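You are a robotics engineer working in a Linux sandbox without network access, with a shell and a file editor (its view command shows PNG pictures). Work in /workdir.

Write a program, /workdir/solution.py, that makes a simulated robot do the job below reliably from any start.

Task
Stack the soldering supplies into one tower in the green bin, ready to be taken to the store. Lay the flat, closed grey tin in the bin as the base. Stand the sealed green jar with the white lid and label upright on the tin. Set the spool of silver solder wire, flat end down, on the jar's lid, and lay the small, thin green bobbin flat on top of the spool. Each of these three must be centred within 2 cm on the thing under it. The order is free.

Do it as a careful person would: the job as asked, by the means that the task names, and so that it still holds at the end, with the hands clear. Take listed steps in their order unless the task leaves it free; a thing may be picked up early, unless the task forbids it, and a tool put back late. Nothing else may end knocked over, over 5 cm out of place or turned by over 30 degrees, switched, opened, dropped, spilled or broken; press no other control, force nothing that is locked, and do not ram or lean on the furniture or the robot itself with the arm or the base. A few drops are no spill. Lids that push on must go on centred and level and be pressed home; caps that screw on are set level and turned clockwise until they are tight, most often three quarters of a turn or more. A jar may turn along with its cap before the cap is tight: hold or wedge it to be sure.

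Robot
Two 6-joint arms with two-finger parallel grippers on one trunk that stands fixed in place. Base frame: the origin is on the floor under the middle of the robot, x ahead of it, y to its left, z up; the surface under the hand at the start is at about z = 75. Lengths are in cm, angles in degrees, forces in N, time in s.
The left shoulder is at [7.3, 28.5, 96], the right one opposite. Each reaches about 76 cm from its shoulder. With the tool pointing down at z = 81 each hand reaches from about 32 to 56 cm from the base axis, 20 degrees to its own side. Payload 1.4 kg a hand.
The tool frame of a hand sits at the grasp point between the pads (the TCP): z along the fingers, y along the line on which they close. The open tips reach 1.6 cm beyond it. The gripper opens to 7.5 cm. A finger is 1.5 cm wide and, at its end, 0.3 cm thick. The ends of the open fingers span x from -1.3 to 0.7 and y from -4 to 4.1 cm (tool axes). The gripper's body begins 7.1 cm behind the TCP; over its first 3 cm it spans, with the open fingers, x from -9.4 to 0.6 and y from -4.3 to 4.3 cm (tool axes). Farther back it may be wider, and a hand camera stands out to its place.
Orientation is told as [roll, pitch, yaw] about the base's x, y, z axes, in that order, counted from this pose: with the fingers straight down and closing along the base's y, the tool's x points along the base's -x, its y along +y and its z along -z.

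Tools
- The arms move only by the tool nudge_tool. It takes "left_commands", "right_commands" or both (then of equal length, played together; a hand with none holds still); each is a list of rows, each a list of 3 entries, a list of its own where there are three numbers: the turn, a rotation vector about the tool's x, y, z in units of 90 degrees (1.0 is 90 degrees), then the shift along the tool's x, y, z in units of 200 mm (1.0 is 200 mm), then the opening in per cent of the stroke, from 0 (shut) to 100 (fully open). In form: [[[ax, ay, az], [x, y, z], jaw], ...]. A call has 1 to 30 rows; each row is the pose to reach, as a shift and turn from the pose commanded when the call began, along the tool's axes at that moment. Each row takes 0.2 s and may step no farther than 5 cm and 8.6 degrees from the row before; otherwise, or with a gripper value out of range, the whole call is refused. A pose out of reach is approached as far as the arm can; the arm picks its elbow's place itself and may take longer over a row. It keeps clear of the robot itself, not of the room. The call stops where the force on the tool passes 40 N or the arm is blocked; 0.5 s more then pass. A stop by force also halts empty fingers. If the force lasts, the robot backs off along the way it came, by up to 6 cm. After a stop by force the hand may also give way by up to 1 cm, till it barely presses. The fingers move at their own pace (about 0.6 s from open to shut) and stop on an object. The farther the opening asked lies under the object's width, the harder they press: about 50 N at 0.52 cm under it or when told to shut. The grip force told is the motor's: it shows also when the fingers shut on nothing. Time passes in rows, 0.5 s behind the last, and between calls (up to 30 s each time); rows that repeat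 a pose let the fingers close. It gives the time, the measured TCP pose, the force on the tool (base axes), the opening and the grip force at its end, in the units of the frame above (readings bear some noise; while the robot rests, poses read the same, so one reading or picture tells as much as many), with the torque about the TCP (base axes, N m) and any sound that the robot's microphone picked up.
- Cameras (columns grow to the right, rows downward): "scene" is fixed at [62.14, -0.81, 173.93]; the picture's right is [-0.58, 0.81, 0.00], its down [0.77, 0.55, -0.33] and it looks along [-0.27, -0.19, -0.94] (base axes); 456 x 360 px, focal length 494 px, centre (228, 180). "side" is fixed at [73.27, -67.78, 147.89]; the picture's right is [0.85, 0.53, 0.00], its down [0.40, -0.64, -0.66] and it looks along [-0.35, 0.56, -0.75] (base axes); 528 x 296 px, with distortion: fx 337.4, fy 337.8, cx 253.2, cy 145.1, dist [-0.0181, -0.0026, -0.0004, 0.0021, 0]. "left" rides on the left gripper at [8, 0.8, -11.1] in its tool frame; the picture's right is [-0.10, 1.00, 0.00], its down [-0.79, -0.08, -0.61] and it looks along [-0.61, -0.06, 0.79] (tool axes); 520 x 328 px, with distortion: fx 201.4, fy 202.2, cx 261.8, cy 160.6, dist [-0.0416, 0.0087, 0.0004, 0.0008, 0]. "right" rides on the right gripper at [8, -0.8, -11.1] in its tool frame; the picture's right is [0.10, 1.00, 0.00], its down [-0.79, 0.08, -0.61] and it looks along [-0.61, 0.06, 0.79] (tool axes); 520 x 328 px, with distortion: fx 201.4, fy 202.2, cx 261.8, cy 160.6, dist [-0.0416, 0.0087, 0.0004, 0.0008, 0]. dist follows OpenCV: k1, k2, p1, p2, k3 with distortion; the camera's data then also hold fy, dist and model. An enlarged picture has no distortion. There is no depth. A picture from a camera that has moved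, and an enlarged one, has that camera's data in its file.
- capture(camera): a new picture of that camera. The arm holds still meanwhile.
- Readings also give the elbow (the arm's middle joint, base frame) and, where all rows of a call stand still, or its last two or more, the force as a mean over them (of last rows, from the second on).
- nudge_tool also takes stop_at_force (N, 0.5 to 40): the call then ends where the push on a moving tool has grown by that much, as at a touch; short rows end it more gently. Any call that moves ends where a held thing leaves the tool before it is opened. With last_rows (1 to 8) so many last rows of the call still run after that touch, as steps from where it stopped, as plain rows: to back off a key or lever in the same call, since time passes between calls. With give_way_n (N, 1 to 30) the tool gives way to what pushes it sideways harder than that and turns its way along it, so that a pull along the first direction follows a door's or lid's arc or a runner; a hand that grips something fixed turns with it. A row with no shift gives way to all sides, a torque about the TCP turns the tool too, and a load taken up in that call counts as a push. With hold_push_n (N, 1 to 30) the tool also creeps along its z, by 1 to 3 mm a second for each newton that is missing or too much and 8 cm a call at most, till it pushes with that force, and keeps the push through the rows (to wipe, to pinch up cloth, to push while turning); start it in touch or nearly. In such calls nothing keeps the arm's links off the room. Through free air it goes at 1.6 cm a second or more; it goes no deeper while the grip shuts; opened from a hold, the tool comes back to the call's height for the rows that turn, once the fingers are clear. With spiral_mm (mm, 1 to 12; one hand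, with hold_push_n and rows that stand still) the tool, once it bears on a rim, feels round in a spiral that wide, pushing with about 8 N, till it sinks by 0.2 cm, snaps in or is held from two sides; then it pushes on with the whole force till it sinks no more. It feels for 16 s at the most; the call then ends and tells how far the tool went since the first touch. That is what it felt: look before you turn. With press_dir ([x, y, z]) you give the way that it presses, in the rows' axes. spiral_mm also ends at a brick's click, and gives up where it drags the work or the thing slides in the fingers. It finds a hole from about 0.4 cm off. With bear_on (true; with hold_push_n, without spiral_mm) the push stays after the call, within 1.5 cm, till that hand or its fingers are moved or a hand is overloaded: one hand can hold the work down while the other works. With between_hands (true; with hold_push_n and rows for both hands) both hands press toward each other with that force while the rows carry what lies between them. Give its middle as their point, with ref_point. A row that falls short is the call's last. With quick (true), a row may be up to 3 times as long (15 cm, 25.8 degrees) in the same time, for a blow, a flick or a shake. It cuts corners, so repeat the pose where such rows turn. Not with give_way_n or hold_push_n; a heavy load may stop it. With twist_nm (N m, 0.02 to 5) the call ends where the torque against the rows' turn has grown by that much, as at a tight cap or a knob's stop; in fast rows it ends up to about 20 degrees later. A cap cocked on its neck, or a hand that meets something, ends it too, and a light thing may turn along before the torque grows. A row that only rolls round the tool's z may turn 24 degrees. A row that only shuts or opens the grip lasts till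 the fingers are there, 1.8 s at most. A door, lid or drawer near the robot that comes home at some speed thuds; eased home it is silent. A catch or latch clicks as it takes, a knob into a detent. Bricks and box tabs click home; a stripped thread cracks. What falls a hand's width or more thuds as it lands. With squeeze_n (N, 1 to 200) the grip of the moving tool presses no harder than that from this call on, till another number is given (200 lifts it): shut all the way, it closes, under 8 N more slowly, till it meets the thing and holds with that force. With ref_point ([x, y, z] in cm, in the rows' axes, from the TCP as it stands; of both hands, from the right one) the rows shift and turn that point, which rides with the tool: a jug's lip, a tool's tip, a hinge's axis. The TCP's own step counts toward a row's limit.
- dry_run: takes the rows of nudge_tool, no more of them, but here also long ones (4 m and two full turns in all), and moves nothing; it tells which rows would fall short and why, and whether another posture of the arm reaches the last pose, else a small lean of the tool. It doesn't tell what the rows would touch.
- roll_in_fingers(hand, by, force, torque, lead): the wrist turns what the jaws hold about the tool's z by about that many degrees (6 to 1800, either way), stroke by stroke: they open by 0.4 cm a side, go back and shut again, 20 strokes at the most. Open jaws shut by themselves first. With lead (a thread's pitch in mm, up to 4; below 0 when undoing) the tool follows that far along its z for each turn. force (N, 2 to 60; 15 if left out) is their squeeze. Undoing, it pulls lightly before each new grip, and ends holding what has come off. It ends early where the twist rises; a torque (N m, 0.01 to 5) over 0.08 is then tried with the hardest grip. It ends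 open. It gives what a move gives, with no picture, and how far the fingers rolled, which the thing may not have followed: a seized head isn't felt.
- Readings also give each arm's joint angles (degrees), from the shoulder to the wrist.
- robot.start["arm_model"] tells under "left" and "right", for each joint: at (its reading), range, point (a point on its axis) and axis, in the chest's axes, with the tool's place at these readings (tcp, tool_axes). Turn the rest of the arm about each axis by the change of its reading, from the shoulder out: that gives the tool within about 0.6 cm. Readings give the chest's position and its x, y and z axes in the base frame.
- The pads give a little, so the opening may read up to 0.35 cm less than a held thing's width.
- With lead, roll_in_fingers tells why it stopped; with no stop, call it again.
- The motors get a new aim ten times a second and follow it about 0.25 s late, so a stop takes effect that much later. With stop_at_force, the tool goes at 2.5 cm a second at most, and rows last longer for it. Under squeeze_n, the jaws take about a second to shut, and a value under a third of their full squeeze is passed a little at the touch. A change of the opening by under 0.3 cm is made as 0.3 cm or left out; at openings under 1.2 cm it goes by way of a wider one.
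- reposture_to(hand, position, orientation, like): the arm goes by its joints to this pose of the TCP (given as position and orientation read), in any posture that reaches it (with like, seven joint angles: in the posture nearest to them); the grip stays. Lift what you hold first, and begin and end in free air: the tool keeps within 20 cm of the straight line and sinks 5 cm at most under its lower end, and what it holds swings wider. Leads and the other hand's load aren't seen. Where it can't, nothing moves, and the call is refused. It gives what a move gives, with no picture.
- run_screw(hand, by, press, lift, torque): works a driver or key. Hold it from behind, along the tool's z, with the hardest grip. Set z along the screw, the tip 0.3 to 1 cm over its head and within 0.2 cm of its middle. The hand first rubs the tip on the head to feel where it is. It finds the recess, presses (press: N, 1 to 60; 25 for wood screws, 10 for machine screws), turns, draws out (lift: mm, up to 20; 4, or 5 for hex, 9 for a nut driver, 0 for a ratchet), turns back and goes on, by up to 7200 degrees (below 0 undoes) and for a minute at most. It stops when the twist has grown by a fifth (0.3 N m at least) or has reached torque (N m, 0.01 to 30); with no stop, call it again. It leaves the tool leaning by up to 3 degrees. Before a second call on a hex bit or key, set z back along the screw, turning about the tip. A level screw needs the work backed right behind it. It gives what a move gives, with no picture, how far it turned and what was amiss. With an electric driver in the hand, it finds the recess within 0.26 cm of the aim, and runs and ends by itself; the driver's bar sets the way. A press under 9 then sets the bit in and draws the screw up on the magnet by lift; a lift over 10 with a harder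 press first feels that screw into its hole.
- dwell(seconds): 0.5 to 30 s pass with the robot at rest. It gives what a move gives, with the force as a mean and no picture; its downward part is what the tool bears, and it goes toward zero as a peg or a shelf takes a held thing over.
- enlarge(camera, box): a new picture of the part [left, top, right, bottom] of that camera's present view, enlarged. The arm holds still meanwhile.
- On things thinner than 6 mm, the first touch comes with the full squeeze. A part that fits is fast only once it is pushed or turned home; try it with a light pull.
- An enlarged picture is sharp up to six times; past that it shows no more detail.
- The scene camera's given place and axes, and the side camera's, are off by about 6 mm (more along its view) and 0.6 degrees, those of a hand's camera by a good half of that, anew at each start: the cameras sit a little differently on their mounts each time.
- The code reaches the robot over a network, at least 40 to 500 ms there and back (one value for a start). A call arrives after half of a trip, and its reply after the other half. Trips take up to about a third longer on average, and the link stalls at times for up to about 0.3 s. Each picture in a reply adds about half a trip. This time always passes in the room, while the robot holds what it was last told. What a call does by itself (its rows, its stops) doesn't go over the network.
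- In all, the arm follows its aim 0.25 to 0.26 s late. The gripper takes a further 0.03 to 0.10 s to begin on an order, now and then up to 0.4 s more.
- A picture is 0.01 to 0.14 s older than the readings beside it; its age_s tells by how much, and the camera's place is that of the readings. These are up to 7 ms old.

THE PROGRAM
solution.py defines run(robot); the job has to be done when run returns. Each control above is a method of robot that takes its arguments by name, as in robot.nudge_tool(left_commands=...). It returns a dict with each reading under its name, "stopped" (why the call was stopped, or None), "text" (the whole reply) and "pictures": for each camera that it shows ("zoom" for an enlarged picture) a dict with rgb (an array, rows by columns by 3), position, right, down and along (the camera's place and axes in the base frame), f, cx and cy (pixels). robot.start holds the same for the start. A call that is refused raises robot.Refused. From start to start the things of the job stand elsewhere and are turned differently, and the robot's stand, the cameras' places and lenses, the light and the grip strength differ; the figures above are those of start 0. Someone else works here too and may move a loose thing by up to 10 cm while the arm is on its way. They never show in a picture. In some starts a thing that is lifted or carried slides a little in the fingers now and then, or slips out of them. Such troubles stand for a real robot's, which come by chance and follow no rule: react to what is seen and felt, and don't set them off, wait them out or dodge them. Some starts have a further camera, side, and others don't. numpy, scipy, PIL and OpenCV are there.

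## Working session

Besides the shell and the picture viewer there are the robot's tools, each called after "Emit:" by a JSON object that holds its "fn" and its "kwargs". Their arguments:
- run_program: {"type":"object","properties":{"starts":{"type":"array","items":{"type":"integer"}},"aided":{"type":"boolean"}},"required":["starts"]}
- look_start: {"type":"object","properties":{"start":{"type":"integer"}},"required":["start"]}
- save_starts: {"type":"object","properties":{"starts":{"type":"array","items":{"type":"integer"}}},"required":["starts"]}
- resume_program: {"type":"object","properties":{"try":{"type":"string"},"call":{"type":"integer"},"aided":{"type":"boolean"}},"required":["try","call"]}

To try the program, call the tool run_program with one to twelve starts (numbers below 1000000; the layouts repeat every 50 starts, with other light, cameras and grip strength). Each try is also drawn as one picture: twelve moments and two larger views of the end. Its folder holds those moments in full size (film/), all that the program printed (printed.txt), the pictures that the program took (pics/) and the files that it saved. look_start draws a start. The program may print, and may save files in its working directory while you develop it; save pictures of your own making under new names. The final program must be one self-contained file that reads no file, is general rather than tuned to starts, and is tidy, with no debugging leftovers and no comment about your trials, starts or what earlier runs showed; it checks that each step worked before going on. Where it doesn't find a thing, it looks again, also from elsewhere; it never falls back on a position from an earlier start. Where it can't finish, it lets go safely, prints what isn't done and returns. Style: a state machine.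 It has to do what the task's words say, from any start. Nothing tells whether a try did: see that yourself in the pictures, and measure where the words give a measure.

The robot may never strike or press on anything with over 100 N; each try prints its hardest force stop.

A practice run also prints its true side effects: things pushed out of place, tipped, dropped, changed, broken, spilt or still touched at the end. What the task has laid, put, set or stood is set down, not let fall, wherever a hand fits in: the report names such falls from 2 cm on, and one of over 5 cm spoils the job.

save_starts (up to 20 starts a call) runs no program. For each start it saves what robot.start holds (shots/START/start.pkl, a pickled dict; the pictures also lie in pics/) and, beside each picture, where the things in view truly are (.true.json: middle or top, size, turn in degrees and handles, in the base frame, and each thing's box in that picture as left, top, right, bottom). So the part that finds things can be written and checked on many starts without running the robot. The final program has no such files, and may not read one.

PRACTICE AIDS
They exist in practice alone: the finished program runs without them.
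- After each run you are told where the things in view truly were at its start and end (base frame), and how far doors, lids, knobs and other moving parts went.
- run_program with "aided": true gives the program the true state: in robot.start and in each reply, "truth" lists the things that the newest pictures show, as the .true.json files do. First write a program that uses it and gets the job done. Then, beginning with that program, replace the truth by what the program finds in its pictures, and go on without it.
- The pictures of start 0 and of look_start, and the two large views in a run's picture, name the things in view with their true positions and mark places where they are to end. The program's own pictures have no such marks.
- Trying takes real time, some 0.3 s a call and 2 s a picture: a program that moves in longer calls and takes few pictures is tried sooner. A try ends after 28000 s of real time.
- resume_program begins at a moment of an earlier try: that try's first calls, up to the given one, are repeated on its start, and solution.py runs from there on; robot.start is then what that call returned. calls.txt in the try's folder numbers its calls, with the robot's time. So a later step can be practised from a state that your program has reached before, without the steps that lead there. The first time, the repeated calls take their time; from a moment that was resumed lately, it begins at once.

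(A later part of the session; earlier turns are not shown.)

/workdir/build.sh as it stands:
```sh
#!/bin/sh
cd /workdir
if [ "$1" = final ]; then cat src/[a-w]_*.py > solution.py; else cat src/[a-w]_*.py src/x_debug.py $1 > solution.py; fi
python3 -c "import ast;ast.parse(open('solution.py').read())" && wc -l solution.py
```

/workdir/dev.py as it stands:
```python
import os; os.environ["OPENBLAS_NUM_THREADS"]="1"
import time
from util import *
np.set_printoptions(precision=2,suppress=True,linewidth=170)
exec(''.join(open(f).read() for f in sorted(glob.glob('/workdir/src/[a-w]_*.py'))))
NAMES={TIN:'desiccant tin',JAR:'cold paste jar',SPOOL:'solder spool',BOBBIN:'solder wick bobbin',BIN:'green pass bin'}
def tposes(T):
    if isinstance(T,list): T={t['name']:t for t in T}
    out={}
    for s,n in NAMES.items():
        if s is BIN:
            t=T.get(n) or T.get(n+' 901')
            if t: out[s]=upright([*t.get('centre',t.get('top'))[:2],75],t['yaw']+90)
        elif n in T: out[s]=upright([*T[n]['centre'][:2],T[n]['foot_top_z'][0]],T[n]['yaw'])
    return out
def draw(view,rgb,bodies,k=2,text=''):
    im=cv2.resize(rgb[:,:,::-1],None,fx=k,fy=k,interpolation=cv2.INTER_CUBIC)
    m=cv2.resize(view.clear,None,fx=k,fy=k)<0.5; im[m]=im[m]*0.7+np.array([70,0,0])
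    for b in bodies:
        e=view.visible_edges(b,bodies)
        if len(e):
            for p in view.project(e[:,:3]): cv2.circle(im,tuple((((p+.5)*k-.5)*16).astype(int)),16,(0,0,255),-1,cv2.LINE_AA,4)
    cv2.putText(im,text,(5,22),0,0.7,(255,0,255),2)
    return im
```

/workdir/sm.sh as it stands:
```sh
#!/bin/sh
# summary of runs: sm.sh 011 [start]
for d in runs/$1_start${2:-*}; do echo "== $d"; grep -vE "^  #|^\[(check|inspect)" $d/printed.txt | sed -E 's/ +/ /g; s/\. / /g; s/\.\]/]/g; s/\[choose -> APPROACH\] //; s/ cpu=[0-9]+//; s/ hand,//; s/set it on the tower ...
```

```bash
cd /workdir && cat src/f_hand.py src/x_debug.py; ./build.sh
```

```text
# ---------------------------------------------------------------------------
# Driving a hand
# ---------------------------------------------------------------------------

TOOL_AT_ZERO = np.diag([-1.0, 1.0, -1.0])
MOST_ROWS, MOST_TURN = 30, 6.5
SQUEEZE = 40.0
JOINT_STIFFNESS = np.array([8000, 8000, 8000, 1000, 1000, 1000])  # N cm per radian
JOINT_FRICTION = np.radians([0.2, 0.75, 0.55, 0.4, 0.35, 0.3])  # how far each joint trails for it


class Trouble(Exception):
    """A step did not go as it should have."""


class Hand:
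    """One arm. `read` is the tool's pose by the motors, `aim` the commanded one, `pose` where it truly is."""

    def __init__(self, robot, name):
        self.robot, self.name = robot, name
        self.side = 1 if name == "left" else -1
        chest = np.array(robot.start["chest position"])
        self.base = chest + np.array(robot.start["arm_model"][name]["point"][0]) * [1, 1, 0]
        self.bias = np.zeros(9)  # errors of the six joints' readings, and a shift of the whole arm
        self.mount = None  # the camera's pose on the tool
        self.checked_at = None  # the pose read when a picture last confirmed the bias
        self.load, self.grip = None, None  # what it holds, and that thing's pose in the tool's frame
        self.parked = False
        self.bad_spots = []  # where it has met with trouble
        self.take_readings(robot.start)
        self.aim, self.jaw = self.read, STROKE

    def take_readings(self, reply):
        self.read = np.eye(4)
        turn = Rotation.from_euler("xyz", reply[f"{self.name}_orientation"], degrees=True)
        self.read[:3] = np.column_stack([turn.as_matrix() @ TOOL_AT_ZERO, reply[f"{self.name}_position"]])
        self.opening = reply[f"{self.name}_width"]

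    @property
    def holding(self):
        return self.load is not None and self.load.width - 1.5 < self.opening < self.load.width + 0.8

    def bearing(self, places):
        way = places - self.base
        return np.degrees(np.arctan2(way[..., 1], way[..., 0]))

    def spheres(self):
        centres, radii = Posture(self.base, self.pose[None]).spheres(self.side, self.opening)
        return centres[0], radii

    # -- where it truly is ----------------------------------------------------

    def effect_of_bias(self, pose):
        return np.hstack([Posture(self.base, pose[None]).jacobian(), np.eye(6, 3)])

    @property
    def pose(self):
        return twisted(self.read, self.effect_of_bias(self.read) @ self.bias)

    def reading_for(self, pose):
        read = pose
        for _ in range(3):
            read = twisted(pose, -self.effect_of_bias(read) @ self.bias)
        return read

    @property
    def doubt(self):
        """How far off `pose` may be, in cm and in degrees."""
        if self.checked_at is None:
            return 0.6, 4.0
        way, turn = gap_between(self.checked_at, self.read)
        return min(0.15 + 0.01 * way + 0.006 * turn, 0.6), min(0.4 + 0.02 * way + 0.02 * turn, 2.0)

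    def correct(self, twist):
        """Explains an error seen in the pose by the likeliest change of the bias."""
        effect = self.effect_of_bias(self.read)
        spread = effect * np.r_[np.radians([0.6, 0.6, 1.0, 2.0, 2.0, 2.0]), 0.8, 0.8, 0.8] ** 2
        self.bias += spread.T @ np.linalg.solve(spread @ effect.T, twist)
        self.checked_at = self.read

    # -- moving ---------------------------------------------------------------

    def play(self, aims, pace, **options):
        """Commands the poses one after the other, with as many rows between them as the pace asks for."""
        path = [self.aim]
        for aim in aims:
            start, (way, turn) = path[-1], gap_between(path[-1], aim)
            count = int(max(way / (1.3 * pace), turn / (1.25 * MOST_TURN))) + 1
            path += [twisted(start, (k + 1) / count * twist_between(start, aim)) for k in range(count)]
        for first in range(1, len(path), MOST_ROWS):
            some = path[first:first + MOST_ROWS]
            steps = inverse(self.aim) @ np.array(some)
            turns = Rotation.from_matrix(steps[:, :3, :3]).as_rotvec(degrees=True)
            rows = [[(turn / 90).tolist(), (step[:3, 3] / 20).tolist(), 100 * self.jaw / STROKE]
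                    for turn, step in zip(turns, steps)]
            reply = self.robot.nudge_tool(**{f"{self.name}_commands": rows}, **options)
            self.take_readings(reply)
            self.aim = self.read if reply["stopped"] else some[-1]
            if reply["stopped"]:
                self.bad_spots.append(spot_of(self.pose))
                raise Trouble(f"the {self.name} arm {reply['stopped']}")
            if self.load and not self.holding:
                raise Trouble(f"the {self.load.name} has left the fingers")

    def sag(self, jacobian):
        """How far the load's weight holds each joint back."""
        return jacobian[2] * (self.load.weight if self.load else 0.0) / JOINT_STIFFNESS

    def leads(self, reads):
        """How far the command must be ahead at each of these readings, for the load and the joints' friction."""
        jacobian = Posture(self.base, self.read[None]).jacobian()
        drag = np.linalg.pinv(jacobian) @ twist_between(self.read, self.aim) - self.sag(jacobian)
        for before, read in zip([self.read, *reads], reads):
            jacobian = Posture(self.base, read[None]).jacobian()
            drag = drag + 2 * np.linalg.pinv(jacobian) @ twist_between(before, read)
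            drag = np.clip(drag, -JOINT_FRICTION, JOINT_FRICTION)
            yield jacobian @ (self.sag(jacobian) + drag)

    def readings_along(self, spots, pace):
        corners = np.vstack([spot_of(self.pose), spots])
        legs = np.diff(corners, axis=0)
        rows = np.maximum(np.linalg.norm(legs[:, :3], axis=1) / pace, np.linalg.norm(legs[:, 3:], axis=1) / MOST_TURN)
        marks = np.r_[0, np.cumsum(np.ceil(rows + 1e-6))]
        times = np.unique(np.r_[0.3, np.arange(1, marks[-1] + 1), marks[-1] - 0.3])
        path = tool_pose(np.column_stack([np.interp(times, marks, column) for column in corners.T]))
        return [self.reading_for(pose) for pose in path]

    def follow(self, spots, pace):
        """Goes through the spots in free air, at so many cm a row."""
        self.parked = False
        reads = self.readings_along(spots, pace)
        self.play([twisted(read, lead) for read, lead in zip(reads, self.leads(reads))], pace)
        way, turn = gap_between(reads[-1], self.read)
        if way > 1.6 or turn > 4:  # more than lag explains: the robot counts from another command than `aim`
            self.aim = twisted(self.aim, twist_between(reads[-1], self.read))

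    def go_on(self, spot, pace):
        """Goes on the same way as last, with the lead that the command has proved to need."""
        lead = twist_between(self.read, self.aim)
        self.play([twisted(read, lead) for read in self.readings_along(spot, pace)], pace)

    def shift(self, shift, pace=1.0):
        self.follow(displaced(spot_of(self.pose), shift), pace)

    def bear_down(self, spot):
        """Hands the load's weight over to what is under it; tells how far above the spot the hand comes to rest."""
        jacobian = Posture(self.base, self.read[None]).jacobian()
        aim = twisted(shifted(self.aim, spot[:3] - self.pose[:3, 3]), -jacobian @ self.sag(jacobian))
        for depth in (0.5, 0.9, 1.3, 1.8):
            self.play([shifted(aim, -depth * UP)], 0.35)
            above = self.pose[2, 3] - spot[2]
            if above + depth + 0.2 * self.load.weight > 0.45:
                break
        return above

    def set_jaws(self, opening):
        self.jaw = opening
        self.play([self.aim], 1.0, squeeze_n=SQUEEZE)

    # -- its camera -----------------------------------------------------------

    def view(self, tint):
        """A new picture, placed in the tool's frame."""
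        view = View(self.robot.capture(camera=self.name)["pictures"][self.name], tint)
        view.pose = inverse(self.read) @ view.pose if self.mount is None else self.mount
        if self.mount is None:
            fingers = view.fit(FINGERS, np.eye(4), (0.6, 0.6, 0.6, 0.35, 0.35, 0.35))
            if fingers.match > 0.7:
                view.pose = self.mount = inverse(fingers.pose) @ view.pose
        for side in (-1, 1):
            view.blank((FINGER_HULL + [0, self.opening / 2, 0]) * [1, side, 1], 2)
        view.blank(PALM_HULL, 4)
        return view

    def examine_load(self, view):
        """Finds in such a picture how the load now sits in the fingers."""
        pads = np.array([0, 0, 0.8])
        down = -self.pose[2, :3] * [1, 0, 1]
        best = view.fit(self.load, self.grip, (0.15, 0.1, 0.15, 1.5, 1.5, 1.5), slack=0.2, hinge=pads)
        least = max(best.match + 0.1, 0.7)
        for sunk, tilt in grid([0, 0.6, 1.2], [0, -12, 12]) if least < 0.98 else []:
            start = nudged(np.r_[sunk * down, 0, np.radians(tilt), 0], pads) @ self.grip
            body = view.fit(self.load, start, (0.5, 0.1, 0.5, 1.5, 8, 1.5), slack=0.4, hinge=pads)
            if body.confirmed and body.match > least:
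                best, least = body, body.match
        if best.confirmed:
            self.grip = best.pose
        return best


import pickle, time, traceback
np.set_printoptions(precision=2, suppress=True, linewidth=200)
_NAMES={TIN:'desiccant tin',JAR:'cold paste jar',SPOOL:'solder spool',BOBBIN:'solder wick bobbin',BIN:'green pass bin'}
class _Rob:
    def __init__(s,r): s.r=r;s.start=r.start;s.Refused=r.Refused;s.n=0;s.log=[('start',{},r.start)];s.last=r.start;s.t=0
    def __getattr__(s,k):
        def f(**kw):
            s.n+=1;out=getattr(s.r,k)(**kw);s.log.append((k,kw,out));s.last=out;s.t=out.get('t',s.t)
            if k=='nudge_tool' and (out['stopped'] or any(w in out['text'] for w in ('short','reach','command'))): print('   TEXT',out['text'].split('right_elbow')[-1][25:500].replace('\n',' / '))
            return out
        return f
def _wrap(cls,name,post):
    f=getattr(cls,name)
    def g(self,*a,**k):
        out=f(self,*a,**k);post(self,out,*a,**k);return out
    setattr(cls,name,g)
_OBS=[]
def _obs(self,out,view,doubt,pivot,seek=(),extra=()):
    seen,tw=out;T={t['name']:t for t in _R.last.get('truth') or []};o=[]
    for s,b in seen.items():
        if b.shown>0.05:
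            t=T.get(_NAMES.get(s));e=''
            if t and s in self.things: e=' e%+.1f,%+.1f'%tuple(self.things[s].place[:2]-t.get('centre',t.get('top'))[:2])
            o.append('%s%s m%.2f s%.1f%s'%(s.name[:3],'' if b.confirmed else '?',b.match,b.shown,e))
    for b in extra:
        t=T.get(_NAMES.get(b.shape));p=b.pose
        o.append('HELD m%.2f tilt%.0f'%(b.match,tilt_of(p))+(' e%+.1f,%+.1f,%+.1f'%tuple(Body(b.shape,p).middle-t['centre']-[0,0,.15*(b.shape is JAR)])+' tt%s'%t.get('tilt') if t else ''))
    print('  #%d look'%_R.n,tw[:3].round(1),np.degrees(tw[3:]).round(1),' | '.join(o))
    _OBS.append((_R.n,view.pose.copy(),np.packbits(view.clear>.5),[(b.shape.name,b.pose,b.confirmed) for b in [*seen.values(),*extra]]))
_wrap(Bench,'observe',_obs)
def _fol(self,out,spots,pace,**k):
    g=np.atleast_2d(spots);e=twist_between(tool_pose(g[-1]),self.pose);l=twist_between(self.read,self.aim)
    print('  #%d %s to(%d)'%(_R.n,self.name[0],len(g)),g[-1].round(1),'err',e[:3].round(1),'%.1f'%np.degrees(np.linalg.norm(e[3:])),'lead',l[:3].round(1),np.degrees(l[3:]).round(1))
_wrap(Hand,'follow',_fol);_wrap(Hand,'go_on',_fol)
_wrap(Hand,'bear_down',lambda s,o,p:print('  #%d down'%_R.n,(s.pose[:3,3]-p[:3]).round(2),(spot_of(s.pose)-p)[3:].round(1)))
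_wrap(Hand,'set_jaws',lambda s,o,w:print('  #%d jaws %.1f -> %.2f F%s z%.2f'%(_R.n,w,s.opening,_R.last[s.name+'_finger_force'],s.pose[2,3])))
def _st(name):
    def p(self,out):
        x=''
        if name=='survey': x=' front %.1f '%self.bench.furniture.front+' '.join('%s%s'%(s.name[:3],b.place.round(1)) for s,b in self.things.items())+' mounts '+str([None if h.mount is None else h.mount[:3,3].round(2).tolist() for h in self.hands])
        if name=='choose' and self.move: x=' cost %.1f take %s leave %s'%(self.move.cost,self.move.take.round(0),self.move.leave.round(0))
        if name in('check','inspect'): x=' '.join(' %s%s'%(s.name[:3],b.place.round(1)) for s,b in self.things.items() if s in TOWER and (b.place[2]>75.1 or s is getattr(self.move,'shape',0)))
        if x or out in (State.CHOOSE,): print('[%s -> %s] t=%.0f cpu=%.0f%s'%(name,out.name,_R.t,time.process_time(),x))
    _wrap(Job,name,p)
for _s in State:
    if _s is not State.FINISH: _st(_s.name.lower())
def run(robot):
    global _R
    _R=_Rob(robot)
    try: Job(_R).run()
    finally:
        pickle.dump((_R.log,_OBS),open('log.pkl','wb'))
2018 solution.py
```

```bash
cd /workdir && cat t_plan.py; cut -c1-220 plan1.txt | head -60
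```

```text
from dev import *
import sys
E=pickle.load(open('edge.pkl','rb'))
class FH:
    parked=False;bad_spots=[]
    def __init__(s,n): s.name=n;s.side=1 if n=='left' else -1;s.base=np.array([6,30.*s.side,96]);s.load=None;s.opening=7.5
    def bearing(s,p): d=p-s.base;return np.degrees(np.arctan2(d[...,1],d[...,0]))
def layout(s):
    P=tposes(truth(s));th={k:Body(k,p) for k,p in P.items()};th[TRAY]=Body(TRAY,upright(th[BIN].place+[-5,35,0],-83))
    return Layout([FH('left'),FH('right')],Furniture(round(E[s][0]/5)*5),th)
def sim(L):
    home=L.things[BIN].place.copy();level=0;out=[]
    for _ in range(14):
        th=L.things
        if level==4:
            d=home-th[BIN].place
            if np.linalg.norm(d)>BIN_PLAY: m=L.slide(d*(1-2.5/np.linalg.norm(d)));out.append('back %s l%d c%.0f'%(m.hand.name[0],m.take[4],m.cost) if m else 'NOBACK')
            break
        m=L.prepare_site(level,home) or L.next_move(level)
        if not m: out.append('FAIL');break
        d=m.target[:3,3]-th[m.shape].place
        out.append('%s%s %s l%d%s c%.0f'%('' if m.purpose is Purpose.STACK else m.purpose.name+'(%d,%d) '%(d[0],d[1]),m.shape.name[:3],m.hand.name[0],m.take[4],' b%d'%m.take[5] if m.take[5] else '',m.cost))
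        L=L.after(m.shape,m.target);level+=m.purpose is Purpose.STACK
    return out
def one(s):
    t=time.time();out=sim(layout(s));return '%d %.0fs '%(s,time.time()-t)+'|'.join(out)
if __name__=='__main__':
  import multiprocessing as mp
  for o in mp.Pool(2).imap(one,list(map(int,sys.argv[1:])) or range(50)): print(o,flush=True)
0 0s tin r l20 c3|jar r l20 c0|spo r l20 c0|bob r l34 c2
1 11s RAKE(-2,3) tin r l0 b52 c23|RELAY(-4,-7) jar l l20 c16|RAKE(-4,-1) tin r l0 b52 c11|tin r l44 c6|jar l l38 c1|spo l l38 c1|bob l l38 c1
2 0s tin r l20 c3|jar r l20 c0|spo r l20 c0|bob r l20 c0
3 11s RELAY(0,9) spo l l20 c1|RELAY(-16,1) jar l l20 c1|SLIDE(-15,0) bin l l44 c5|tin r l41 c9|jar l l25 c0|spo l l25 c0|bob r l38 c2|back l l36 c2
4 7s RAKE(-1,-1) tin r l0 b52 c15|RELAY(-7,1) tin r l47 c12|tin r l25 c3|jar r l25 c0|spo r l25 c0|bob r l25 c0
5 16s RELAY(-19,1) jar l l25 c1|SLIDE(-12,3) bin r l56 c9|RAKE(-3,-4) tin r l0 b-60 c53|RAKE(0,-2) tin r l0 b-52 c54|RAKE(-4,-4) tin r l0 b60 c56|RAKE(-6,2) tin r l0 b52 c11|tin r l47 c7|jar l l34 c1|spo l l34 c1|bob l l
6 1s RELAY(-4,-2) tin r l30 c6|tin l l20 c1|jar l l20 c0|spo l l20 c0|bob l l20 c0
7 0s tin r l30 c6|jar l l20 c0|spo l l25 c0|bob l l25 c0
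8 4s RELAY(-8,2) tin r l41 c10|tin l l25 c2|jar l l20 c0|spo l l20 c1|bob l l20 c0
9 4s RELAY(-4,7) tin r l20 c7|tin l l25 c3|jar l l30 c0|spo l l30 c0|bob l l25 c0
10 0s tin r l25 c3|jar l l25 c0|spo l l30 c0|bob l l30 c0
11 0s tin l l20 c3|jar l l20 c0|spo l l20 c0|bob l l20 c0
12 0s tin l l20 c2|jar l l20 c0|spo l l20 c1|bob l l20 c0
13 8s RELAY(-2,12) spo l l25 c1|RELAY(-16,2) jar r l20 c1|SLIDE(-15,3) bin r l40 c3|tin r l30 c3|jar l l25 c0|spo l l25 c0|bob l l30 c1|back l l32 c2
14 4s RELAY(-22,-3) tin l l44 c10|tin l l20 c1|jar l l20 c0|spo l l20 c0|bob l l20 c0
15 0s tin r l20 c2|jar r l20 c0|spo r l20 c0|bob r l20 c0
16 4s RELAY(-24,0) tin r l30 c8|tin l l25 c3|jar l l30 c0|spo l l30 c0|bob l l30 c0
17 7s RAKE(-4,1) tin r l0 b-40 c13|RELAY(-23,-11) tin r l41 c10|tin l l20 c1|jar l l20 c0|spo l l20 c0|bob l l20 c0
18 5s RELAY(-10,1) tin r l47 c10|tin l l20 c2|jar l l20 c0|spo l l20 c1|bob l l20 c0
19 20s RELAY(-7,-12) spo l l20 c1|RELAY(-10,-15) jar r l25 c1|SLIDE(-15,0) bin r l56 c11|RAKE(-6,4) tin r l0 b52 c23|RAKE(-6,-4) tin r l0 b52 c16|RELAY(-8,-3) tin r l47 c11|tin r l25 c2|jar r l30 c0|spo l l30 c0|bob r l3
20 0s tin r l20 c2|jar r l25 c0|spo r l25 c0|bob r l30 c0
21 3s RELAY(-20,0) tin r l47 c12|tin r l25 c3|jar r l30 c0|spo r l30 c0|bob r l30 c0
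22 7s RAKE(-3,-3) tin l l0 b52 c12|RELAY(-6,1) tin r l41 c8|tin l l25 c2|jar l l25 c0|spo l l25 c0|bob l l25 c0
23 0s tin r l25 c4|jar r l25 c0|spo r l25 c0|bob r l25 c0
24 0s tin r l34 c6|jar r l20 c0|spo r l25 c0|bob r l25 c1
25 4s RAKE(-1,-4) tin r l40 c7|tin l l30 c3|jar l l25 c0|spo l l25 c0|bob l l25 c0
26 0s tin l l30 c4|jar l l25 c0|spo l l25 c0|bob l l25 c0
27 2s RELAY(-3,4) tin r l20 c5|tin l l20 c1|jar l l20 c0|spo l l20 c0|bob l l20 c0
28 4s RELAY(-14,-1) tin r l47 c11|tin l l20 c2|jar l l20 c0|spo l l20 c0|bob l l20 c0
29 10s SLIDE(-3,0) bin l l36 c2|RELAY(-23,19) tin r l30 c14|tin l l34 c9|jar l l41 c2|spo l l41 c2|bob l l41 c2
30 2s RELAY(-1,5) tin r l20 c6|tin l l20 c1|jar l l20 c0|spo l l20 c0|bob l l20 c0
31 23s RAKE(-5,0) tin r l0 b60 c53|RAKE(-1,1) tin r l0 b52 c53|RAKE(-3,3) tin r l0 b52 c54|RAKE(-2,-1) tin r l0 b52 c54|RELAY(-1,5) jar l l20 c54|RELAY(-4,0) jar l l20 c18|RELAY(-16,2) tin r l44 c13|tin l l41 c6|jar l l4
32 0s tin l l20 c3|jar l l20 c0|spo l l20 c0|bob l l20 c0
33 17s RELAY(-16,2) jar r l20 c1|SLIDE(-15,3) bin l l44 c4|RAKE(-1,-1) tin r l0 b-40 c16|RELAY(-4,-3) jar l l20 c12|tin r l47 c8|jar l l25 c0|spo l l30 c0|bob l l30 c0|back l l36 c2
34 4s RELAY(-20,0) tin r l47 c10|tin l l20 c2|jar l l25 c0|spo l l25 c0|bob l l25 c2
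35 12s RELAY(-14,2) jar r l34 c2|SLIDE(-15,-3) bin r l56 c8|RAKE(-1,1) tin r l0 b52 c16|RELAY(-15,-13) tin r l47 c13|tin r l30 c4|jar r l34 c1|spo l l41 c2|bob r l34 c1|back r l48 c6
36 0s tin l l20 c3|jar l l20 c0|spo l l20 c1|bob l l20 c0
37 8s RELAY(-16,0) jar l l30 c1|SLIDE(-15,3) bin l l56 c10|RAKE(-4,1) tin r l0 b52 c13|RELAY(-20,-5) tin r l41 c10|tin l l30 c3|jar l l30 c0|spo l l34 c2|bob l l34 c1|back l l48 c6
38 1s RELAY(-9,-7) tin r l34 c7|tin l l20 c2|jar l l20 c0|spo l l20 c0|bob l l20 c0
39 0s tin r l25 c5|jar r l30 c0|spo r l34 c1|bob r l34 c1
40 0s tin l l25 c3|jar l l25 c0|spo l l25 c0|bob l l25 c0
41 0s tin r l34 c5|jar l l20 c0|spo l l25 c0|bob l l34 c1
42 0s tin r l20 c6|jar r l25 c0|spo r l25 c0|bob r l25 c0
43 1s tin r l20 c1|jar l l20 c0|spo r l25 c0|bob l l20 c0
44 1s RELAY(-6,-1) tin r l20 c5|tin l l20 c1|jar l l20 c0|spo l l20 c0|bob l l20 c0
45 2s RELAY(-2,4) tin r l34 c6|tin l l20 c2|jar l l20 c0|spo l l20 c0|bob l l20 c0
46 9s RELAY(-1,8) jar r l20 c14|tin r l50 c9|jar r l25 c0|spo r l25 c0|bob r l25 c1
47 2s RELAY(-3,1) tin r l25 c6|tin l l20 c2|jar l l20 c0|spo l l20 c0|bob l l20 c0
48 3s RELAY(-19,5) tin r l20 c8|tin l l25 c2|jar l l25 c0|spo l l30 c0|bob l l30 c0
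49 2s RELAY(-16,-1) tin r l20 c6|tin l l20 c2|jar l l20 c0|spo l l20 c0|bob l l20 c0
```

Emit:
{"fn": "run_program", "kwargs": {"starts": [21,31,35], "aided": true}}

```text
start 21: the program ran to its end; ended at 195 s after 126 calls; force stops 0; side effects: none; picture: runs/012_start21/film.png
truly, at the start (base frame, cm): desiccant tin middle [71.0, -27.6, 75.7], turned -158.0 degrees; green pass bin 901 top [60.0, -7.5, 75.4], turned -86.0 degrees; cold paste jar middle [42.0, -9.5, 78.0], turned -30.0 degrees; solder spool middle [36.9, 12.3, 77.0], turned -12.0 degrees; solder wick bobbin middle [38.6, -34.0, 75.4], turned 158.0 degrees; lid middle [42.0, -9.5, 80.6], turned -30.0 degrees; green pass bin middle [60.0, -7.5, 78.0], turned -86.0 degrees; small transformer middle [55.3, 24.1, 77.7], turned -88.0 degrees; black antistatic tray middle [55.0, 27.5, 76.2], turned -83.0 degrees; small transformer middle [54.8, 31.0, 77.7], turned -79.0 degrees; pin headers box middle [55.0, -65.0, 78.0], turned -60.0 degrees
truly, at the end (base frame, cm): desiccant tin middle [58.1, -7.6, 76.1], turned -125.0 degrees; green pass bin 901 top [60.0, -7.5, 75.4], turned -86.0 degrees; cold paste jar middle [57.9, -7.7, 79.8], turned -36.0 degrees; solder spool middle [57.0, -8.3, 85.1], turned -44.0 degrees; solder wick bobbin middle [57.1, -8.2, 87.6], turned -171.0 degrees; pin headers box middle [55.0, -65.0, 78.0], turned -60.0 degrees; small transformer middle [54.8, 31.0, 77.7], turned -79.0 degrees; black antistatic tray middle [55.0, 27.5, 76.2], turned -83.0 degrees; small transformer middle [55.3, 24.1, 77.7], turned -88.0 degrees
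[ 0.7  0.4 -0.1]
  #109 r to(1) [ 37.2 -35.2  76.7  -8.8  25.    0. ] err [-0.1  0.   0.1] 0.2 lead [-0.2  0.5 -0.7] [0.7 0.5 0.1]
  #110 jaws 0.0 -> 4.28 F40.6 z76.85
  #111 r to(1) [ 37.2 -35.2  79.9  -9.1  25.2  -0.1] err [ 0.2 -0.1  0.4] 0.3 lead [0.4 0.2 0.2] [ 0.4 -0.9  0.1]
  #112 r to(2) [ 52.3 -11.2  93.5  22.1  25.2   0. ] err [ 0.  -0.2  0. ] 0.5 lead [-0.   0.3 -0.3] [ 0.2  0.1 -0.1]
  #113 look [ 0.3 -0.4 -0.2] [ 0.   0.2 -0.5] bin m0.97 s0.7 e-0.6,-1.3 | tra m1.00 s0.8 | tin m0.92 s0.4 e-0.5,-1.3 | jar? m0.00 s0.3 e-0.4,-1.1 | spo m0.86 s0.7 e-0.5,-1.3 | HELD m1.00 tilt1 e-0.5,-1.3,+0.0 tt1
  #114 r to(1) [56.  -9.7 91.9 22.1 25.7  0. ] err [0.1 0.1 0.5] 0.5 lead [-0.2  0.2 -0.8] [0.3 1.  0.1]
  #115 r to(1) [56.  -9.7 90.4 22.1 25.7  0. ] err [-0.2 -0.2 -1. ] 1.4 lead [0.  0.4 0.2] [ 0.9 -0.2  0.3]
  #116 look [ 0.  -0.  -0.2] [-0.2  0.  -0. ] bin m0.97 s0.6 e-0.6,-1.3 | tra m1.00 s0.7 | tin m0.96 s0.4 e-0.5,-1.3 | jar m0.85 s0.3 e-0.5,-1.2 | spo m0.91 s0.6 e-0.5,-1.3 | HELD m0.98 tilt1 e-0.5,-1.2,+0.2 tt1
  #117 r to(1) [56.1 -9.7 89.9 22.1 25.3  0. ] err [-0.  -0.  -0.2] 0.2 lead [0.  0.4 0.4] [ 0.8 -0.4  0.3]
  #118 r to(1) [56.1 -9.7 89.3 22.1 25.3  0. ] err [-0. -0.  0.] 0.4 lead [0.  0.5 0.4] [ 0.8 -0.7  0.3]
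  #119 down [ 0.05  0.02 -0.02] [0.1 0.2 0.2]
  #120 jaws 6.5 -> 6.46 F0.1 z88.84
  #121 r to(1) [56.1 -9.6 91.2 22.2 25.6  0.2] err [-0.1 -0.  -0.2] 0.3 lead [-0.1  0.3 -0.3] [0.2 0.4 0.3]
  #122 r to(1) [ 52.3 -11.2  94.7  22.1  25.    0. ] err [-0.2 -0.1 -0.6] 0.8 lead [0.1 0.3 1. ] [ 0.7 -1.3  0.1]
  #123 look [-0.  0.  0.] [0.1 0.1 0. ] bin m0.95 s0.9 e-0.6,-1.3 | tra m1.00 s0.9 | tin m0.90 s0.4 e-0.5,-1.3 | jar? m0.00 s0.3 e-0.5,-1.2 | spo m0.93 s0.7 e-0.5,-1.2 | bob m0.90 s1.0 e-0.5,-1.3
[check -> CHOOSE] t=190 cpu=12 tin[57.6 -8.9 75.4]  jar[57.4 -8.9 76.8]  spo[56.5 -9.5 83.1]  bob[56.6 -9.5 87.1]
  #124 r to(1) [ 26. -50.  95. -35.   5.   0.] err [-0.  -0.1  0.3] 0.5 lead [ 0.1  0.  -0.4] [ 0.8 -0.2 -0.1]
  #126 look [0.1 0.  0.1] [-0.1 -0.1 -0.4] bin m0.94 s0.8 | tra m1.00 s0.6 | tin m0.91 s0.4 e-0.5,-1.2 | jar? m0.00 s0.8 e-0.4,-1.2 | spo m0.80 s0.8 e-0.5,-1.2 | bob m0.75 s1.0 e-0.5,-1.4
  #126 look [-0.3 -0.5  0.1] [-0.1  0.3 -0.1] bin m0.84 s0.9 | tra m0.80 s1.0 | tin? m0.00 s0.4 e-0.5,+0.0 | jar m0.84 s0.6 e-0.4,-1.3 | spo? m0.00 s0.8 e-0.5,+0.0 | bob m0.93 s1.0 e-0.5,+0.1
[inspect -> FINISH] t=195 cpu=13 tin[57.6 -8.9 75.4]  jar[57.4 -8.9 76.8]  spo[56.5 -9.5 83.1]  bob[56.6 -9.5 87.1]
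The tower stands in the bin.

start 31: the program ran to its end; ended at 134 s after 67 calls; force stops 0; side effects: none; picture: runs/012_start31/film.png
truly, at the start (base frame, cm): desiccant tin middle [74.6, -14.3, 75.7], turned -83.0 degrees; green pass bin 901 top [66.2, 5.0, 75.4], turned -86.0 degrees; cold paste jar middle [48.2, 3.0, 78.0], turned -30.0 degrees; solder spool middle [39.1, 19.5, 77.0], turned -124.0 degrees; solder wick bobbin middle [41.7, -18.1, 75.4], turned 96.0 degrees; lid middle [48.2, 3.0, 80.6], turned -30.0 degrees; pin headers box middle [50.0, -70.0, 78.0], turned -60.0 degrees; green pass bin middle [66.2, 5.0, 78.0], turned -86.0 degrees; small transformer middle [61.5, 36.6, 77.7], turned -88.0 degrees
truly, at the end (base frame, cm): desiccant tin middle [79.0, -8.2, 75.7], turned -57.0 degrees; green pass bin 901 top [63.7, 4.7, 75.4], turned -87.0 degrees; cold paste jar middle [48.2, 3.0, 78.0], turned -30.0 degrees; solder spool middle [39.1, 19.5, 77.0], turned -124.0 degrees; solder wick bobbin middle [41.7, -18.1, 75.4], turned 96.0 degrees; pin headers box middle [50.0, -70.0, 78.0], turned -60.0 degrees; small transformer middle [61.0, 43.5, 77.7], turned -79.0 degrees; black antistatic tray middle [61.2, 40.0, 76.2], turned -83.0 degrees; small transformer middle [61.5, 36.6, 77.7], turned -88.0 degrees
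0.2 -0.2  0.1] [-0.4  0.2 -0.3] bin m0.85 s0.2 e-0.4,+1.0 | bob m1.00 s0.5 e-0.2,+0.8 | tin m0.96 s1.0 e-0.3,+0.9
[check -> CHOOSE] t=102 cpu=19 tin[77.3 -8.  75. ]
right hand, tin: push it to where it can be gripped
[choose -> APPROACH] t=102 cpu=22 cost 55.0 take [ 74. -14.  76. 122.   0. -60.] leave [ 77. -12.  76. 122.   0. -60.]
  #52 r to(1) [ 67.  -15.7  86.9 122.1   0.  -60. ] err [-0.   0.  -0.2] 0.4 lead [ 0.3 -0.1  0. ] [ 0.4 -0.5 -0. ]
  #53 look [-0.   0.2  0.1] [ 0.2 -0.1  0.2] bin m0.92 s0.6 e-0.4,+1.0 | tra m1.00 s0.5 | tin m0.96 s1.0 e-0.2,+0.9
  #54 r to(1) [ 73.9 -14.2  79.8 122.3   0.  -60. ] err [-0.1  0.1  0.1] 0.3 lead [ 0.1 -0.3 -0.7] [-0.4  0.2 -0.2]
  #55 r to(1) [ 73.9 -14.2  78.5 122.3   0.  -60. ] err [0.3 0.  0.9] 0.5 lead [-0.2 -0.3 -1.6] [-0.5  0.6 -0.2]
  #56 look [-0.1 -0.  -0.1] [-0.   0.1  0. ] bin? m0.76 s0.1 e-0.4,+1.0 | tin m0.94 s1.0 e-0.1,+0.9
  #57 jaws 0.0 -> 0.00 F31.2 z78.47
  #58 r to(1) [ 74.1 -14.2  78.1 122.4   0.  -60. ] err [-0.1 -0.  -0.1] 0.3 lead [ 0.  -0.2 -0.6] [ 0.1  0.2 -0.1]
  #59 r to(1) [ 74.1 -14.2  77.  122.4   0.  -60. ] err [-0.1 -0.1 -0.1] 0.3 lead [ 0.1 -0.  -0.4] [ 0.3  0.  -0.1]
  #60 r to(1) [ 74.1 -14.2  76.4 122.4   0.  -60. ] err [0.1 0.  0. ] 0.2 lead [ 0.  -0.1 -0.4] [ 0.5 -0.1 -0.2]
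  #61 r to(1) [ 77.3 -11.1  76.4 122.6  -0.2 -59.9] err [ 0.2 -0.1  0.3] 1.0 lead [-0.2  0.1 -0.7] [ 0.2  0.8 -0.4]
  #62 r to(1) [ 77.6 -11.2  80.7 123.1  -0.5 -60.8] err [-0.2  0.1 -0.8] 0.7 lead [0.1 0.  1.1] [ 0.2 -0.4 -0.3]
  #63 r to(2) [ 63.  -15.1  84.9 122.1   0.  -42. ] err [-0.2  0.1 -0.3] 0.4 lead [0.4 0.1 1.4] [-0.3 -1.4  0. ]
  #64 look [ 0.1 -0.2  0.1] [-0.3  0.  -0. ] bin m0.83 s0.3 e-0.5,+1.1 | bob m0.95 s0.5 e-0.3,+0.8 | tin m0.98 s1.0 e-0.3,+1.1
[check -> CHOOSE] t=125 cpu=23 tin[78.7 -7.1 75. ]
  #65 r to(2) [ 26. -50.  95. -35.   5.   0.] err [-0.1  0.  -0.2] 0.4 lead [ 0.1 -0.   0.1] [ 0.6 -0.2 -0.4]
  #67 look [ 0.3  0.8 -0.6] [-0.3 -0.1 -0. ] bin m0.90 s1.0 | tra m0.99 s1.0 | spo m0.65 s1.0 e-0.4,+0.8 | bob m0.94 s1.0 e-0.2,+0.9 | tin m0.96 s0.2 e-0.3,+1.0 | jar m0.73 s1.0 e-0.4,+0.7
  #67 look [-0.2  0.7 -0.1] [ 0.   0.1 -0. ] bin m0.89 s1.0 | tra? m0.00 s0.1 | spo m0.80 s1.0 e-0.3,+0.7 | bob m0.80 s1.0 e-0.4,+0.9 | tin m0.77 s0.4 e+0.3,+1.5 | jar m0.77 s1.0 e-0.4,+0.7
Not done: the tin is not in its place in the tower.
Not done: the jar is not in its place in the tower.
Not done: the spool is not in its place in the tower.
Not done: the bobbin is not in its place in the tower.

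start 35: the program ran to its end; ended at 365 s after 210 calls; force stops 0; side effects: none; picture: runs/012_start35/film.png
truly, at the start (base frame, cm): desiccant tin middle [71.4, -20.8, 75.7], turned -137.0 degrees; green pass bin 901 top [76.6, 0.0, 75.4], turned -86.0 degrees; cold paste jar middle [58.6, -2.0, 78.0], turned -30.0 degrees; solder spool middle [60.4, 14.2, 77.0], turned -178.0 degrees; solder wick bobbin middle [56.0, -18.8, 75.4], turned 100.0 degrees; lid middle [58.6, -2.0, 80.6], turned -30.0 degrees; pin headers box middle [55.0, -75.0, 78.0], turned -60.0 degrees
truly, at the end (base frame, cm): desiccant tin middle [74.1, -0.1, 76.1], turned -173.0 degrees; green pass bin 901 top [74.2, -0.3, 75.4], turned -85.0 degrees; cold paste jar middle [73.9, -0.4, 79.8], turned -51.0 degrees; solder spool middle [73.7, -0.4, 85.1], turned 154.0 degrees; solder wick bobbin middle [73.6, -0.5, 87.6], turned 117.0 degrees; pin headers box middle [55.0, -75.0, 78.0], turned -60.0 degrees
 0. ] err [0.1 0.1 0.1] 0.3 lead [ 0.3 -0.1 -0.3] [ 0.   0.1 -0.3]
  #193 look [-0.1  0.1 -0. ] [ 0.2 -0.1  0.2] bin m0.94 s0.7 e+0.1,+0.1 | tra? m0.00 s0.1 | jar m0.91 s0.3 e+0.2,+0.3 | spo? m0.00 s0.5 e+0.4,+0.2 | bob? m0.00 s0.1 e+0.4,+0.2
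  #194 r to(1) [ 55.9 -10.8  82.8   2.6  52.    0. ] err [-0.   0.1 -0.1] 0.3 lead [ 0.3 -0.2 -0.3] [-0.1 -0.1 -0.4]
  #195 r to(1) [ 55.9 -10.8  81.    2.6  52.    0. ] err [0.5 0.1 0.6] 1.1 lead [-0.2 -0.3 -0.9] [-0.6  0.9 -0.2]
  #196 r to(1) [ 55.9 -10.8  80.4   2.6  52.    0. ] err [-0.1 -0.1 -0.2] 0.4 lead [-0.2 -0.2 -0.7] [-0.4  0.7  0. ]
  #197 jaws 0.0 -> 0.77 F33.0 z80.13
  #198 r to(1) [ 57.3 -10.5  80.1   2.7  51.7  -0. ] err [-0.5 -0.1 -0. ] 0.6 lead [ 0.4 -0.2 -0.6] [-0.2  0.3 -0.5]
  #199 r to(1) [64.8 -9.1 80.1  2.7 51.7 -0. ] err [-0.3  0.3 -0. ] 1.2 lead [ 0.7 -0.5 -0.5] [ 0.1 -0.5 -1.3]
  #200 r to(1) [68.6 -8.3 80.1  2.7 51.7 -0. ] err [-0.   0.3 -0.1] 0.7 lead [ 0.7 -0.8 -0.5] [ 0.  -1.  -1.8]
  #201 jaws 3.0 -> 2.97 F0.0 z80.50
  #202 r to(1) [69.2 -8.5 84.1  2.2 52.7  0.3] err [ 0.  -0.1 -0.3] 0.4 lead [ 0.3 -0.2  1.4] [ 0.6 -1.2 -0.5]
  #203 r to(1) [ 58.9 -11.5  87.5   2.3  30.    0. ] err [-0.4 -0.  -0.7] 1.1 lead [ 0.2 -0.1  1. ] [ 0.8 -0.7 -0.7]
  #204 look [ 0.2 -0.1  0.1] [-0.4  0.1  0.3] bin m0.86 s0.8 e+0.3,+0.1 | tra m0.88 s0.5 | tin? m0.00 s0.1 e+0.4,+0.0 | jar m0.86 s0.2 e+0.5,+0.2 | spo? m0.00 s0.1 e+0.7,+0.2
[check -> CHOOSE] t=349 cpu=41 tin[74.5 -0.1 75.4]  jar[74.4 -0.2 76.8]  spo[74.4 -0.2 83.1]  bob[74.3 -0.2 87.1]
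  #205 r to(1) [ 26. -50.  95. -35.   5.   0.] err [ 0.1  0.1 -0.3] 0.6 lead [-0.  -0.1  0.2] [ 0.2 -0.  -0.1]
  #207 look [-0.1  0.3 -0.2] [-0.2  0.1  0.2] bin m0.88 s0.4 | tra m0.89 s0.5 | tin? m1.00 s0.1 e+0.3,+0.0
  #207 look [ 0.2  0.1 -0.1] [-0.6  0.   0.1] bin m0.98 s1.0 | tra m0.99 s1.0 | tin? m0.00 s0.4 e+0.1,+0.2 | jar? m0.00 s0.7 e+0.3,+0.3 | spo? m0.00 s0.9 e+0.5,+0.4 | bob? m0.47 s1.0 e+0.5,+0.5
  #208 r to(2) [57.8 -7.4 92.  23.6 28.   0. ] err [ 0.  0. -0.] 0.4 lead [-0.1  0.1 -0.5] [-0.5  0.8  0.6]
  #209 look [ 0.2 -0.1  0.2] [ 0.   0.4 -0.9] bin m0.75 s0.8 e+0.4,+0.1 | tra m0.84 s0.9 | tin? m0.00 s0.3 e+0.5,-0.0 | jar? m0.00 s0.8 e+0.6,+0.2 | spo? m0.00 s0.7 e+0.8,+0.2 | bob m0.73 s0.5 e+0.7,+0.3
[inspect -> FINISH] t=360 cpu=41 tin[74.6 -0.1 75.4]  jar[74.5 -0.2 76.8]  spo[74.5 -0.2 83.1]  bob[74.3 -0.2 87.1]
  #210 r to(2) [ 26. -50.  95. -35.   5.   0.] err [ 0.   0.  -0.2] 0.4 lead [-0.  -0.1  0.1] [ 0.2  0.2 -0.1]
The tower stands in the bin.
```

```bash
cd /workdir && ./sm.sh 012; grep -n "" runs/012_start21/printed.txt | sed -n '/spool: set/,/bobbin: set/p' | cut -c1-260
```

```text
== runs/012_start21
[survey -> CHOOSE] t=23 front 29.8 bin[59.4 -8.7 75 ] tra[54.9 26.7 75 ] jar[ 41.3 -10.7 75 ] tin[ 70 -28.9 75 ] bob[ 37.7 -34.9 75 ] spo[36.5 11.3 75 ] mounts [[7.74, 0.57, -10.9], [8.07, -0.83, -11.02]]
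right tin: RELAY t=23 cost 10.8 take [ 68 -30 77 21 47 0] leave [ 52 -28 77 2 47 0]
right tin: STACK t=56 cost 2.5 take [ 54 -28 77 3 25 0] leave [57 -9 77 54 25 0]
 TEXT right hand out of reach, approached as far as the arm can: row 3 (row 3: the arm can't take that pose from this posture; short by 0.4 cm and 0.0 degrees) / right joints allow a turn about the tool's z of:
right jar: STACK t=88 cost 0.1 take [ 41 -11 78 29 25 0] leave [57 -9 80 22 25 0]
right spool: STACK t=124 cost 0.4 take [36 11 78 54 30 0] leave [57 -9 86 22 30 0]
right bobbin: STACK t=158 cost 0.1 take [ 37 -35 77 -9 25 0] leave [ 56 -10 89 22 25 0]
The tower stands in the bin.
== runs/012_start31
[survey -> CHOOSE] t=21 front 24.2 bin[65.9 5.8 75 ] tra[59.3 41.1 75 ] spo[38.9 20.5 75 ] bob[ 41.1 -17.1 75 ] tin[ 74 -13.6 75 ] jar[47.8 3.8 75 ] mounts [[7.93, 0.7, -11.28], [7.56, -0.97, -10.99]]
right bin: SLIDE t=21 cost 2.0 take [59 -2 81 4 36 0] leave [56 -2 81 4 36 0]
right tin: RAKE t=46 cost 53.1 take [ 77 -17 76 -92 0 60] leave [ 68 -18 76 -92 0 60]
[rake -> CHOOSE] t=58
right tin: RAKE t=58 cost 53.9 take [ 79 -20 76 118 0 -60] leave [ 77 -14 76 118 0 -60]
APPROACH: no clear way for the right hand
[survey -> CHOOSE] t=74 front 24.2 bin[63.3 5.5 75 ] tra[60.3 41.1 75 ] spo[38.9 20.5 75 ] bob[ 41.4 -17.3 75 ] tin[ 76.9 -13.6 75 ] jar[47.8 3.7 75 ] mounts [[7.93, 0.7, -11.28], [7.56, -0.97, -10.99]]
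right tin: RAKE t=74 cost 54.0 take [ 76 -21 76 118 0 -60] leave [ 76 -14 76 118 0 -60]
right tin: RAKE t=102 cost 55.0 take [ 74 -14 76 122 0 -60] leave [ 77 -12 76 122 0 -60]
Not done: the tin is not in its place in the tower.
Not done: the jar is not in its place in the tower.
Not done: the spool is not in its place in the tower.
Not done: the bobbin is not in its place in the tower.
== runs/012_start35
[survey -> CHOOSE] t=20 front 30.0 jar[58.8 -1.9 75 ] bob[ 56.1 -18.6 75 ] spo[60.5 14.3 75 ] bin[76.9 0.2 75 ] tin[ 71.7 -20.7 75 ] tra[68.8 34.3 75 ] mounts [[7.72, 0.92, -10.05], [7.88, -0.73, -10.56]]
right jar: RELAY t=20 cost 2.1 take [59 -2 78 28 34 0] leave [44 -0 78 38 34 0]
right bin: SLIDE t=53 cost 9.5 take [71 -8 80 4 56 0] leave [ 56 -11 80 4 56 0]
 TEXT ght hand out of reach, approached as far as the arm can: row 1 (row 1: the arm can't take that pose from this posture; short by 0.0 cm and 3.0 degrees) / right joints allow a turn about the tool's z of: [
right tin: RAKE t=83 cost 18.1 take [ 72 -26 77 -62 0 52] leave [ 69 -23 77 -62 0 52]
right tin: RAKE t=110 cost 13.4 take [ 74 -15 77 -95 0 52] leave [ 69 -17 77 -95 0 52]
RAKE: the tin is not under the hand
[survey -> CHOOSE] t=134 front 30.0 bob[ 56.1 -18.5 75 ] spo[60.4 14.4 75 ] bin[62 -2.8 75 ] tin[ 70.6 -18.9 75 ] tra[70.4 34.4 75 ] jar[43.5 -0.5 75 ] mounts [[7.72, 0.92, -10.05], [7.88, -0.73, -10.56]]
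left jar: RELAY t=134 cost 14.7 take [ 43 -0 78 -39 20 0] leave [ 40 4 78 -37 20 0]
right tin: STACK t=173 cost 11.0 take [ 70 -19 77 25 50 0] leave [61 -3 77 3 50 0]
right jar: STACK t=215 cost 1.9 take [40 4 78 45 41 0] leave [62 -3 80 11 41 0]
left spool: STACK t=250 cost 4.5 take [60 14 78 -1 47 0] leave [ 62 -3 86 -31 47 0]
right bobbin: STACK t=288 cost 2.6 take [ 55 -19 77 13 41 0] leave [61 -3 89 26 41 0]
right bin: SLIDE t=323 cost 6.5 take [ 56 -11 80 2 52 0] leave [68 -8 80 2 52 0]
The tower stands in the bin.
89:right hand, spool: set it on the tower
90:[choose -> APPROACH] t=124 cpu=10 cost 0.4 take [36. 11. 78. 54. 30.  0.] leave [57. -9. 86. 22. 30.  0.]
91:  #79 r to(1) [35.7 10.2 85.  53.6 30.   0. ] err [ 0.4 -0.3  0.9] 1.4 lead [-0.6  0.1 -1.8] [-1.   1.5  0.4]
92:  #80 look [ 0.1 -0.2 -0. ] [-0.3 -0.7 -0.2] bin? m0.54 s0.2 e-0.9,-1.3 | tra m0.88 s1.0 | spo m0.92 s1.0 e-0.5,-1.1
93:  #81 r to(1) [36.2 11.  82.7 53.6 30.   0. ] err [0.5 0.3 1.5] 2.0 lead [-0.1  0.4 -0.3] [0.4 0.2 0.1]
94:  #82 r to(1) [36.2 11.  81.4 53.6 30.   0. ] err [0.2 0.2 0.3] 0.5 lead [-0.3  0.2 -0.6] [0.1 0.7 0.1]
95:  #83 look [ 0. -0.  0.] [-0.1 -0.  -0. ] tra m0.82 s0.9 | spo m0.92 s1.0 e-0.6,-1.1
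96:  #84 r to(1) [36.1 11.  81.  53.6 30.   0. ] err [ 0.  -0.1 -0.1] 0.3 lead [-0.3  0.3 -0.5] [0.3 0.7 0.2]
97:  #85 r to(1) [36.1 11.  78.5 53.6 30.   0. ] err [0.  0.2 0.2] 0.5 lead [-0.3  0.1 -0.6] [-0.1  0.4  0. ]
98:  #86 r to(1) [36.1 11.  77.9 53.6 30.   0. ] err [-0.1  0.1 -0.1] 0.4 lead [-0.2  0.  -0.6] [-0.3  0.2 -0.1]
99:  #87 jaws 0.0 -> 5.81 F37.0 z77.69
100:  #88 r to(1) [36.  11.  80.7 53.7 30.   0.1] err [-0.  -0.1 -0.4] 0.6 lead [0.7 1.3 2.6] [ 3.5 -2.3 -0. ]
101:  #89 r to(2) [56.1 -9.6 91.5 22.2 30.   0. ] err [-0.1 -0.1  0. ] 0.5 lead [0.8 0.3 1. ] [ 1.6 -2.1  0.2]
102:  #90 look [-0.   0.3  0. ] [0.7 0.4 0.1] bin m0.99 s0.5 e-0.9,-1.3 | tra m1.00 s0.7 | tin? m0.92 s0.2 e-0.5,-1.3 | jar m0.89 s1.0 e-0.5,-1.4 | HELD m0.94 tilt4 e+0.2,-1.2,-0.8 tt0
103:  #91 r to(1) [56.2 -9.6 89.2 22.2 33.6  0. ] err [ 0.  -0.  -0.3] 1.0 lead [1.  0.2 2.3] [ 1.8 -4.2 -0.3]
104:  #92 r to(1) [56.2 -9.6 87.7 22.2 33.6  0. ] err [-0.  -0.3  0. ] 0.6 lead [1.  0.5 2.2] [ 2.4 -4.  -0.3]
105:  #93 look [-0.  -0.  -0.1] [-0.2  0.1 -0. ] bin m1.00 s0.5 e-0.9,-1.3 | tra m1.00 s0.6 | tin m1.00 s0.3 e-0.5,-1.3 | jar m0.89 s0.8 e-0.4,-1.3 | HELD m0.96 tilt1 e+0.3,-1.0,-0.6 tt4
106:  #94 r to(1) [56.4 -9.6 87.2 22.2 33.3  0. ] err [0.  0.  0.4] 0.9 lead [1.  0.5 1.8] [ 2.  -3.2 -0.3]
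107:  #95 r to(1) [56.4 -9.6 86.6 22.2 33.3  0. ] err [0.1 0.  1. ] 1.2 lead [0.9 0.4 0.9] [ 1.4 -2.1 -0.2]
108:  #97 down [-0.32 -0.17 -0.73] [-0.2  0.   0.2]
109:  #98 jaws 7.5 -> 7.51 F0.0 z85.63
110:  #99 r to(1) [56.  -9.7 89.9 22.1 33.2  0.2] err [-0.  -0.1 -0.3] 0.5 lead [0.2 0.2 1.2] [ 0.9 -1.1 -0.2]
111:  #100 r to(1) [56.1 -9.6 93.8 22.2 30.   0. ] err [-0.1 -0.1 -0.1] 0.7 lead [ 0.   0.2 -0.3] [ 0.2 -0.  -0.1]
112:  #101 look [ 0.1 -0.2  0.1] [ 0.2 -0.1 -0.2] bin m0.94 s0.7 e-0.8,-1.3 | tra m1.00 s0.7 | tin? m0.85 s0.1 e-0.5,-1.3 | jar m0.81 s0.4 e-0.5,-1.2 | spo m0.96 s1.0 e-0.5,-1.3
113:[check -> CHOOSE] t=158 cpu=11 tin[57.6 -8.9 75.4]  jar[57.4 -8.9 76.8]  spo[56.5 -9.5 83.1]
114:right hand, bobbin: set it on the tower
```

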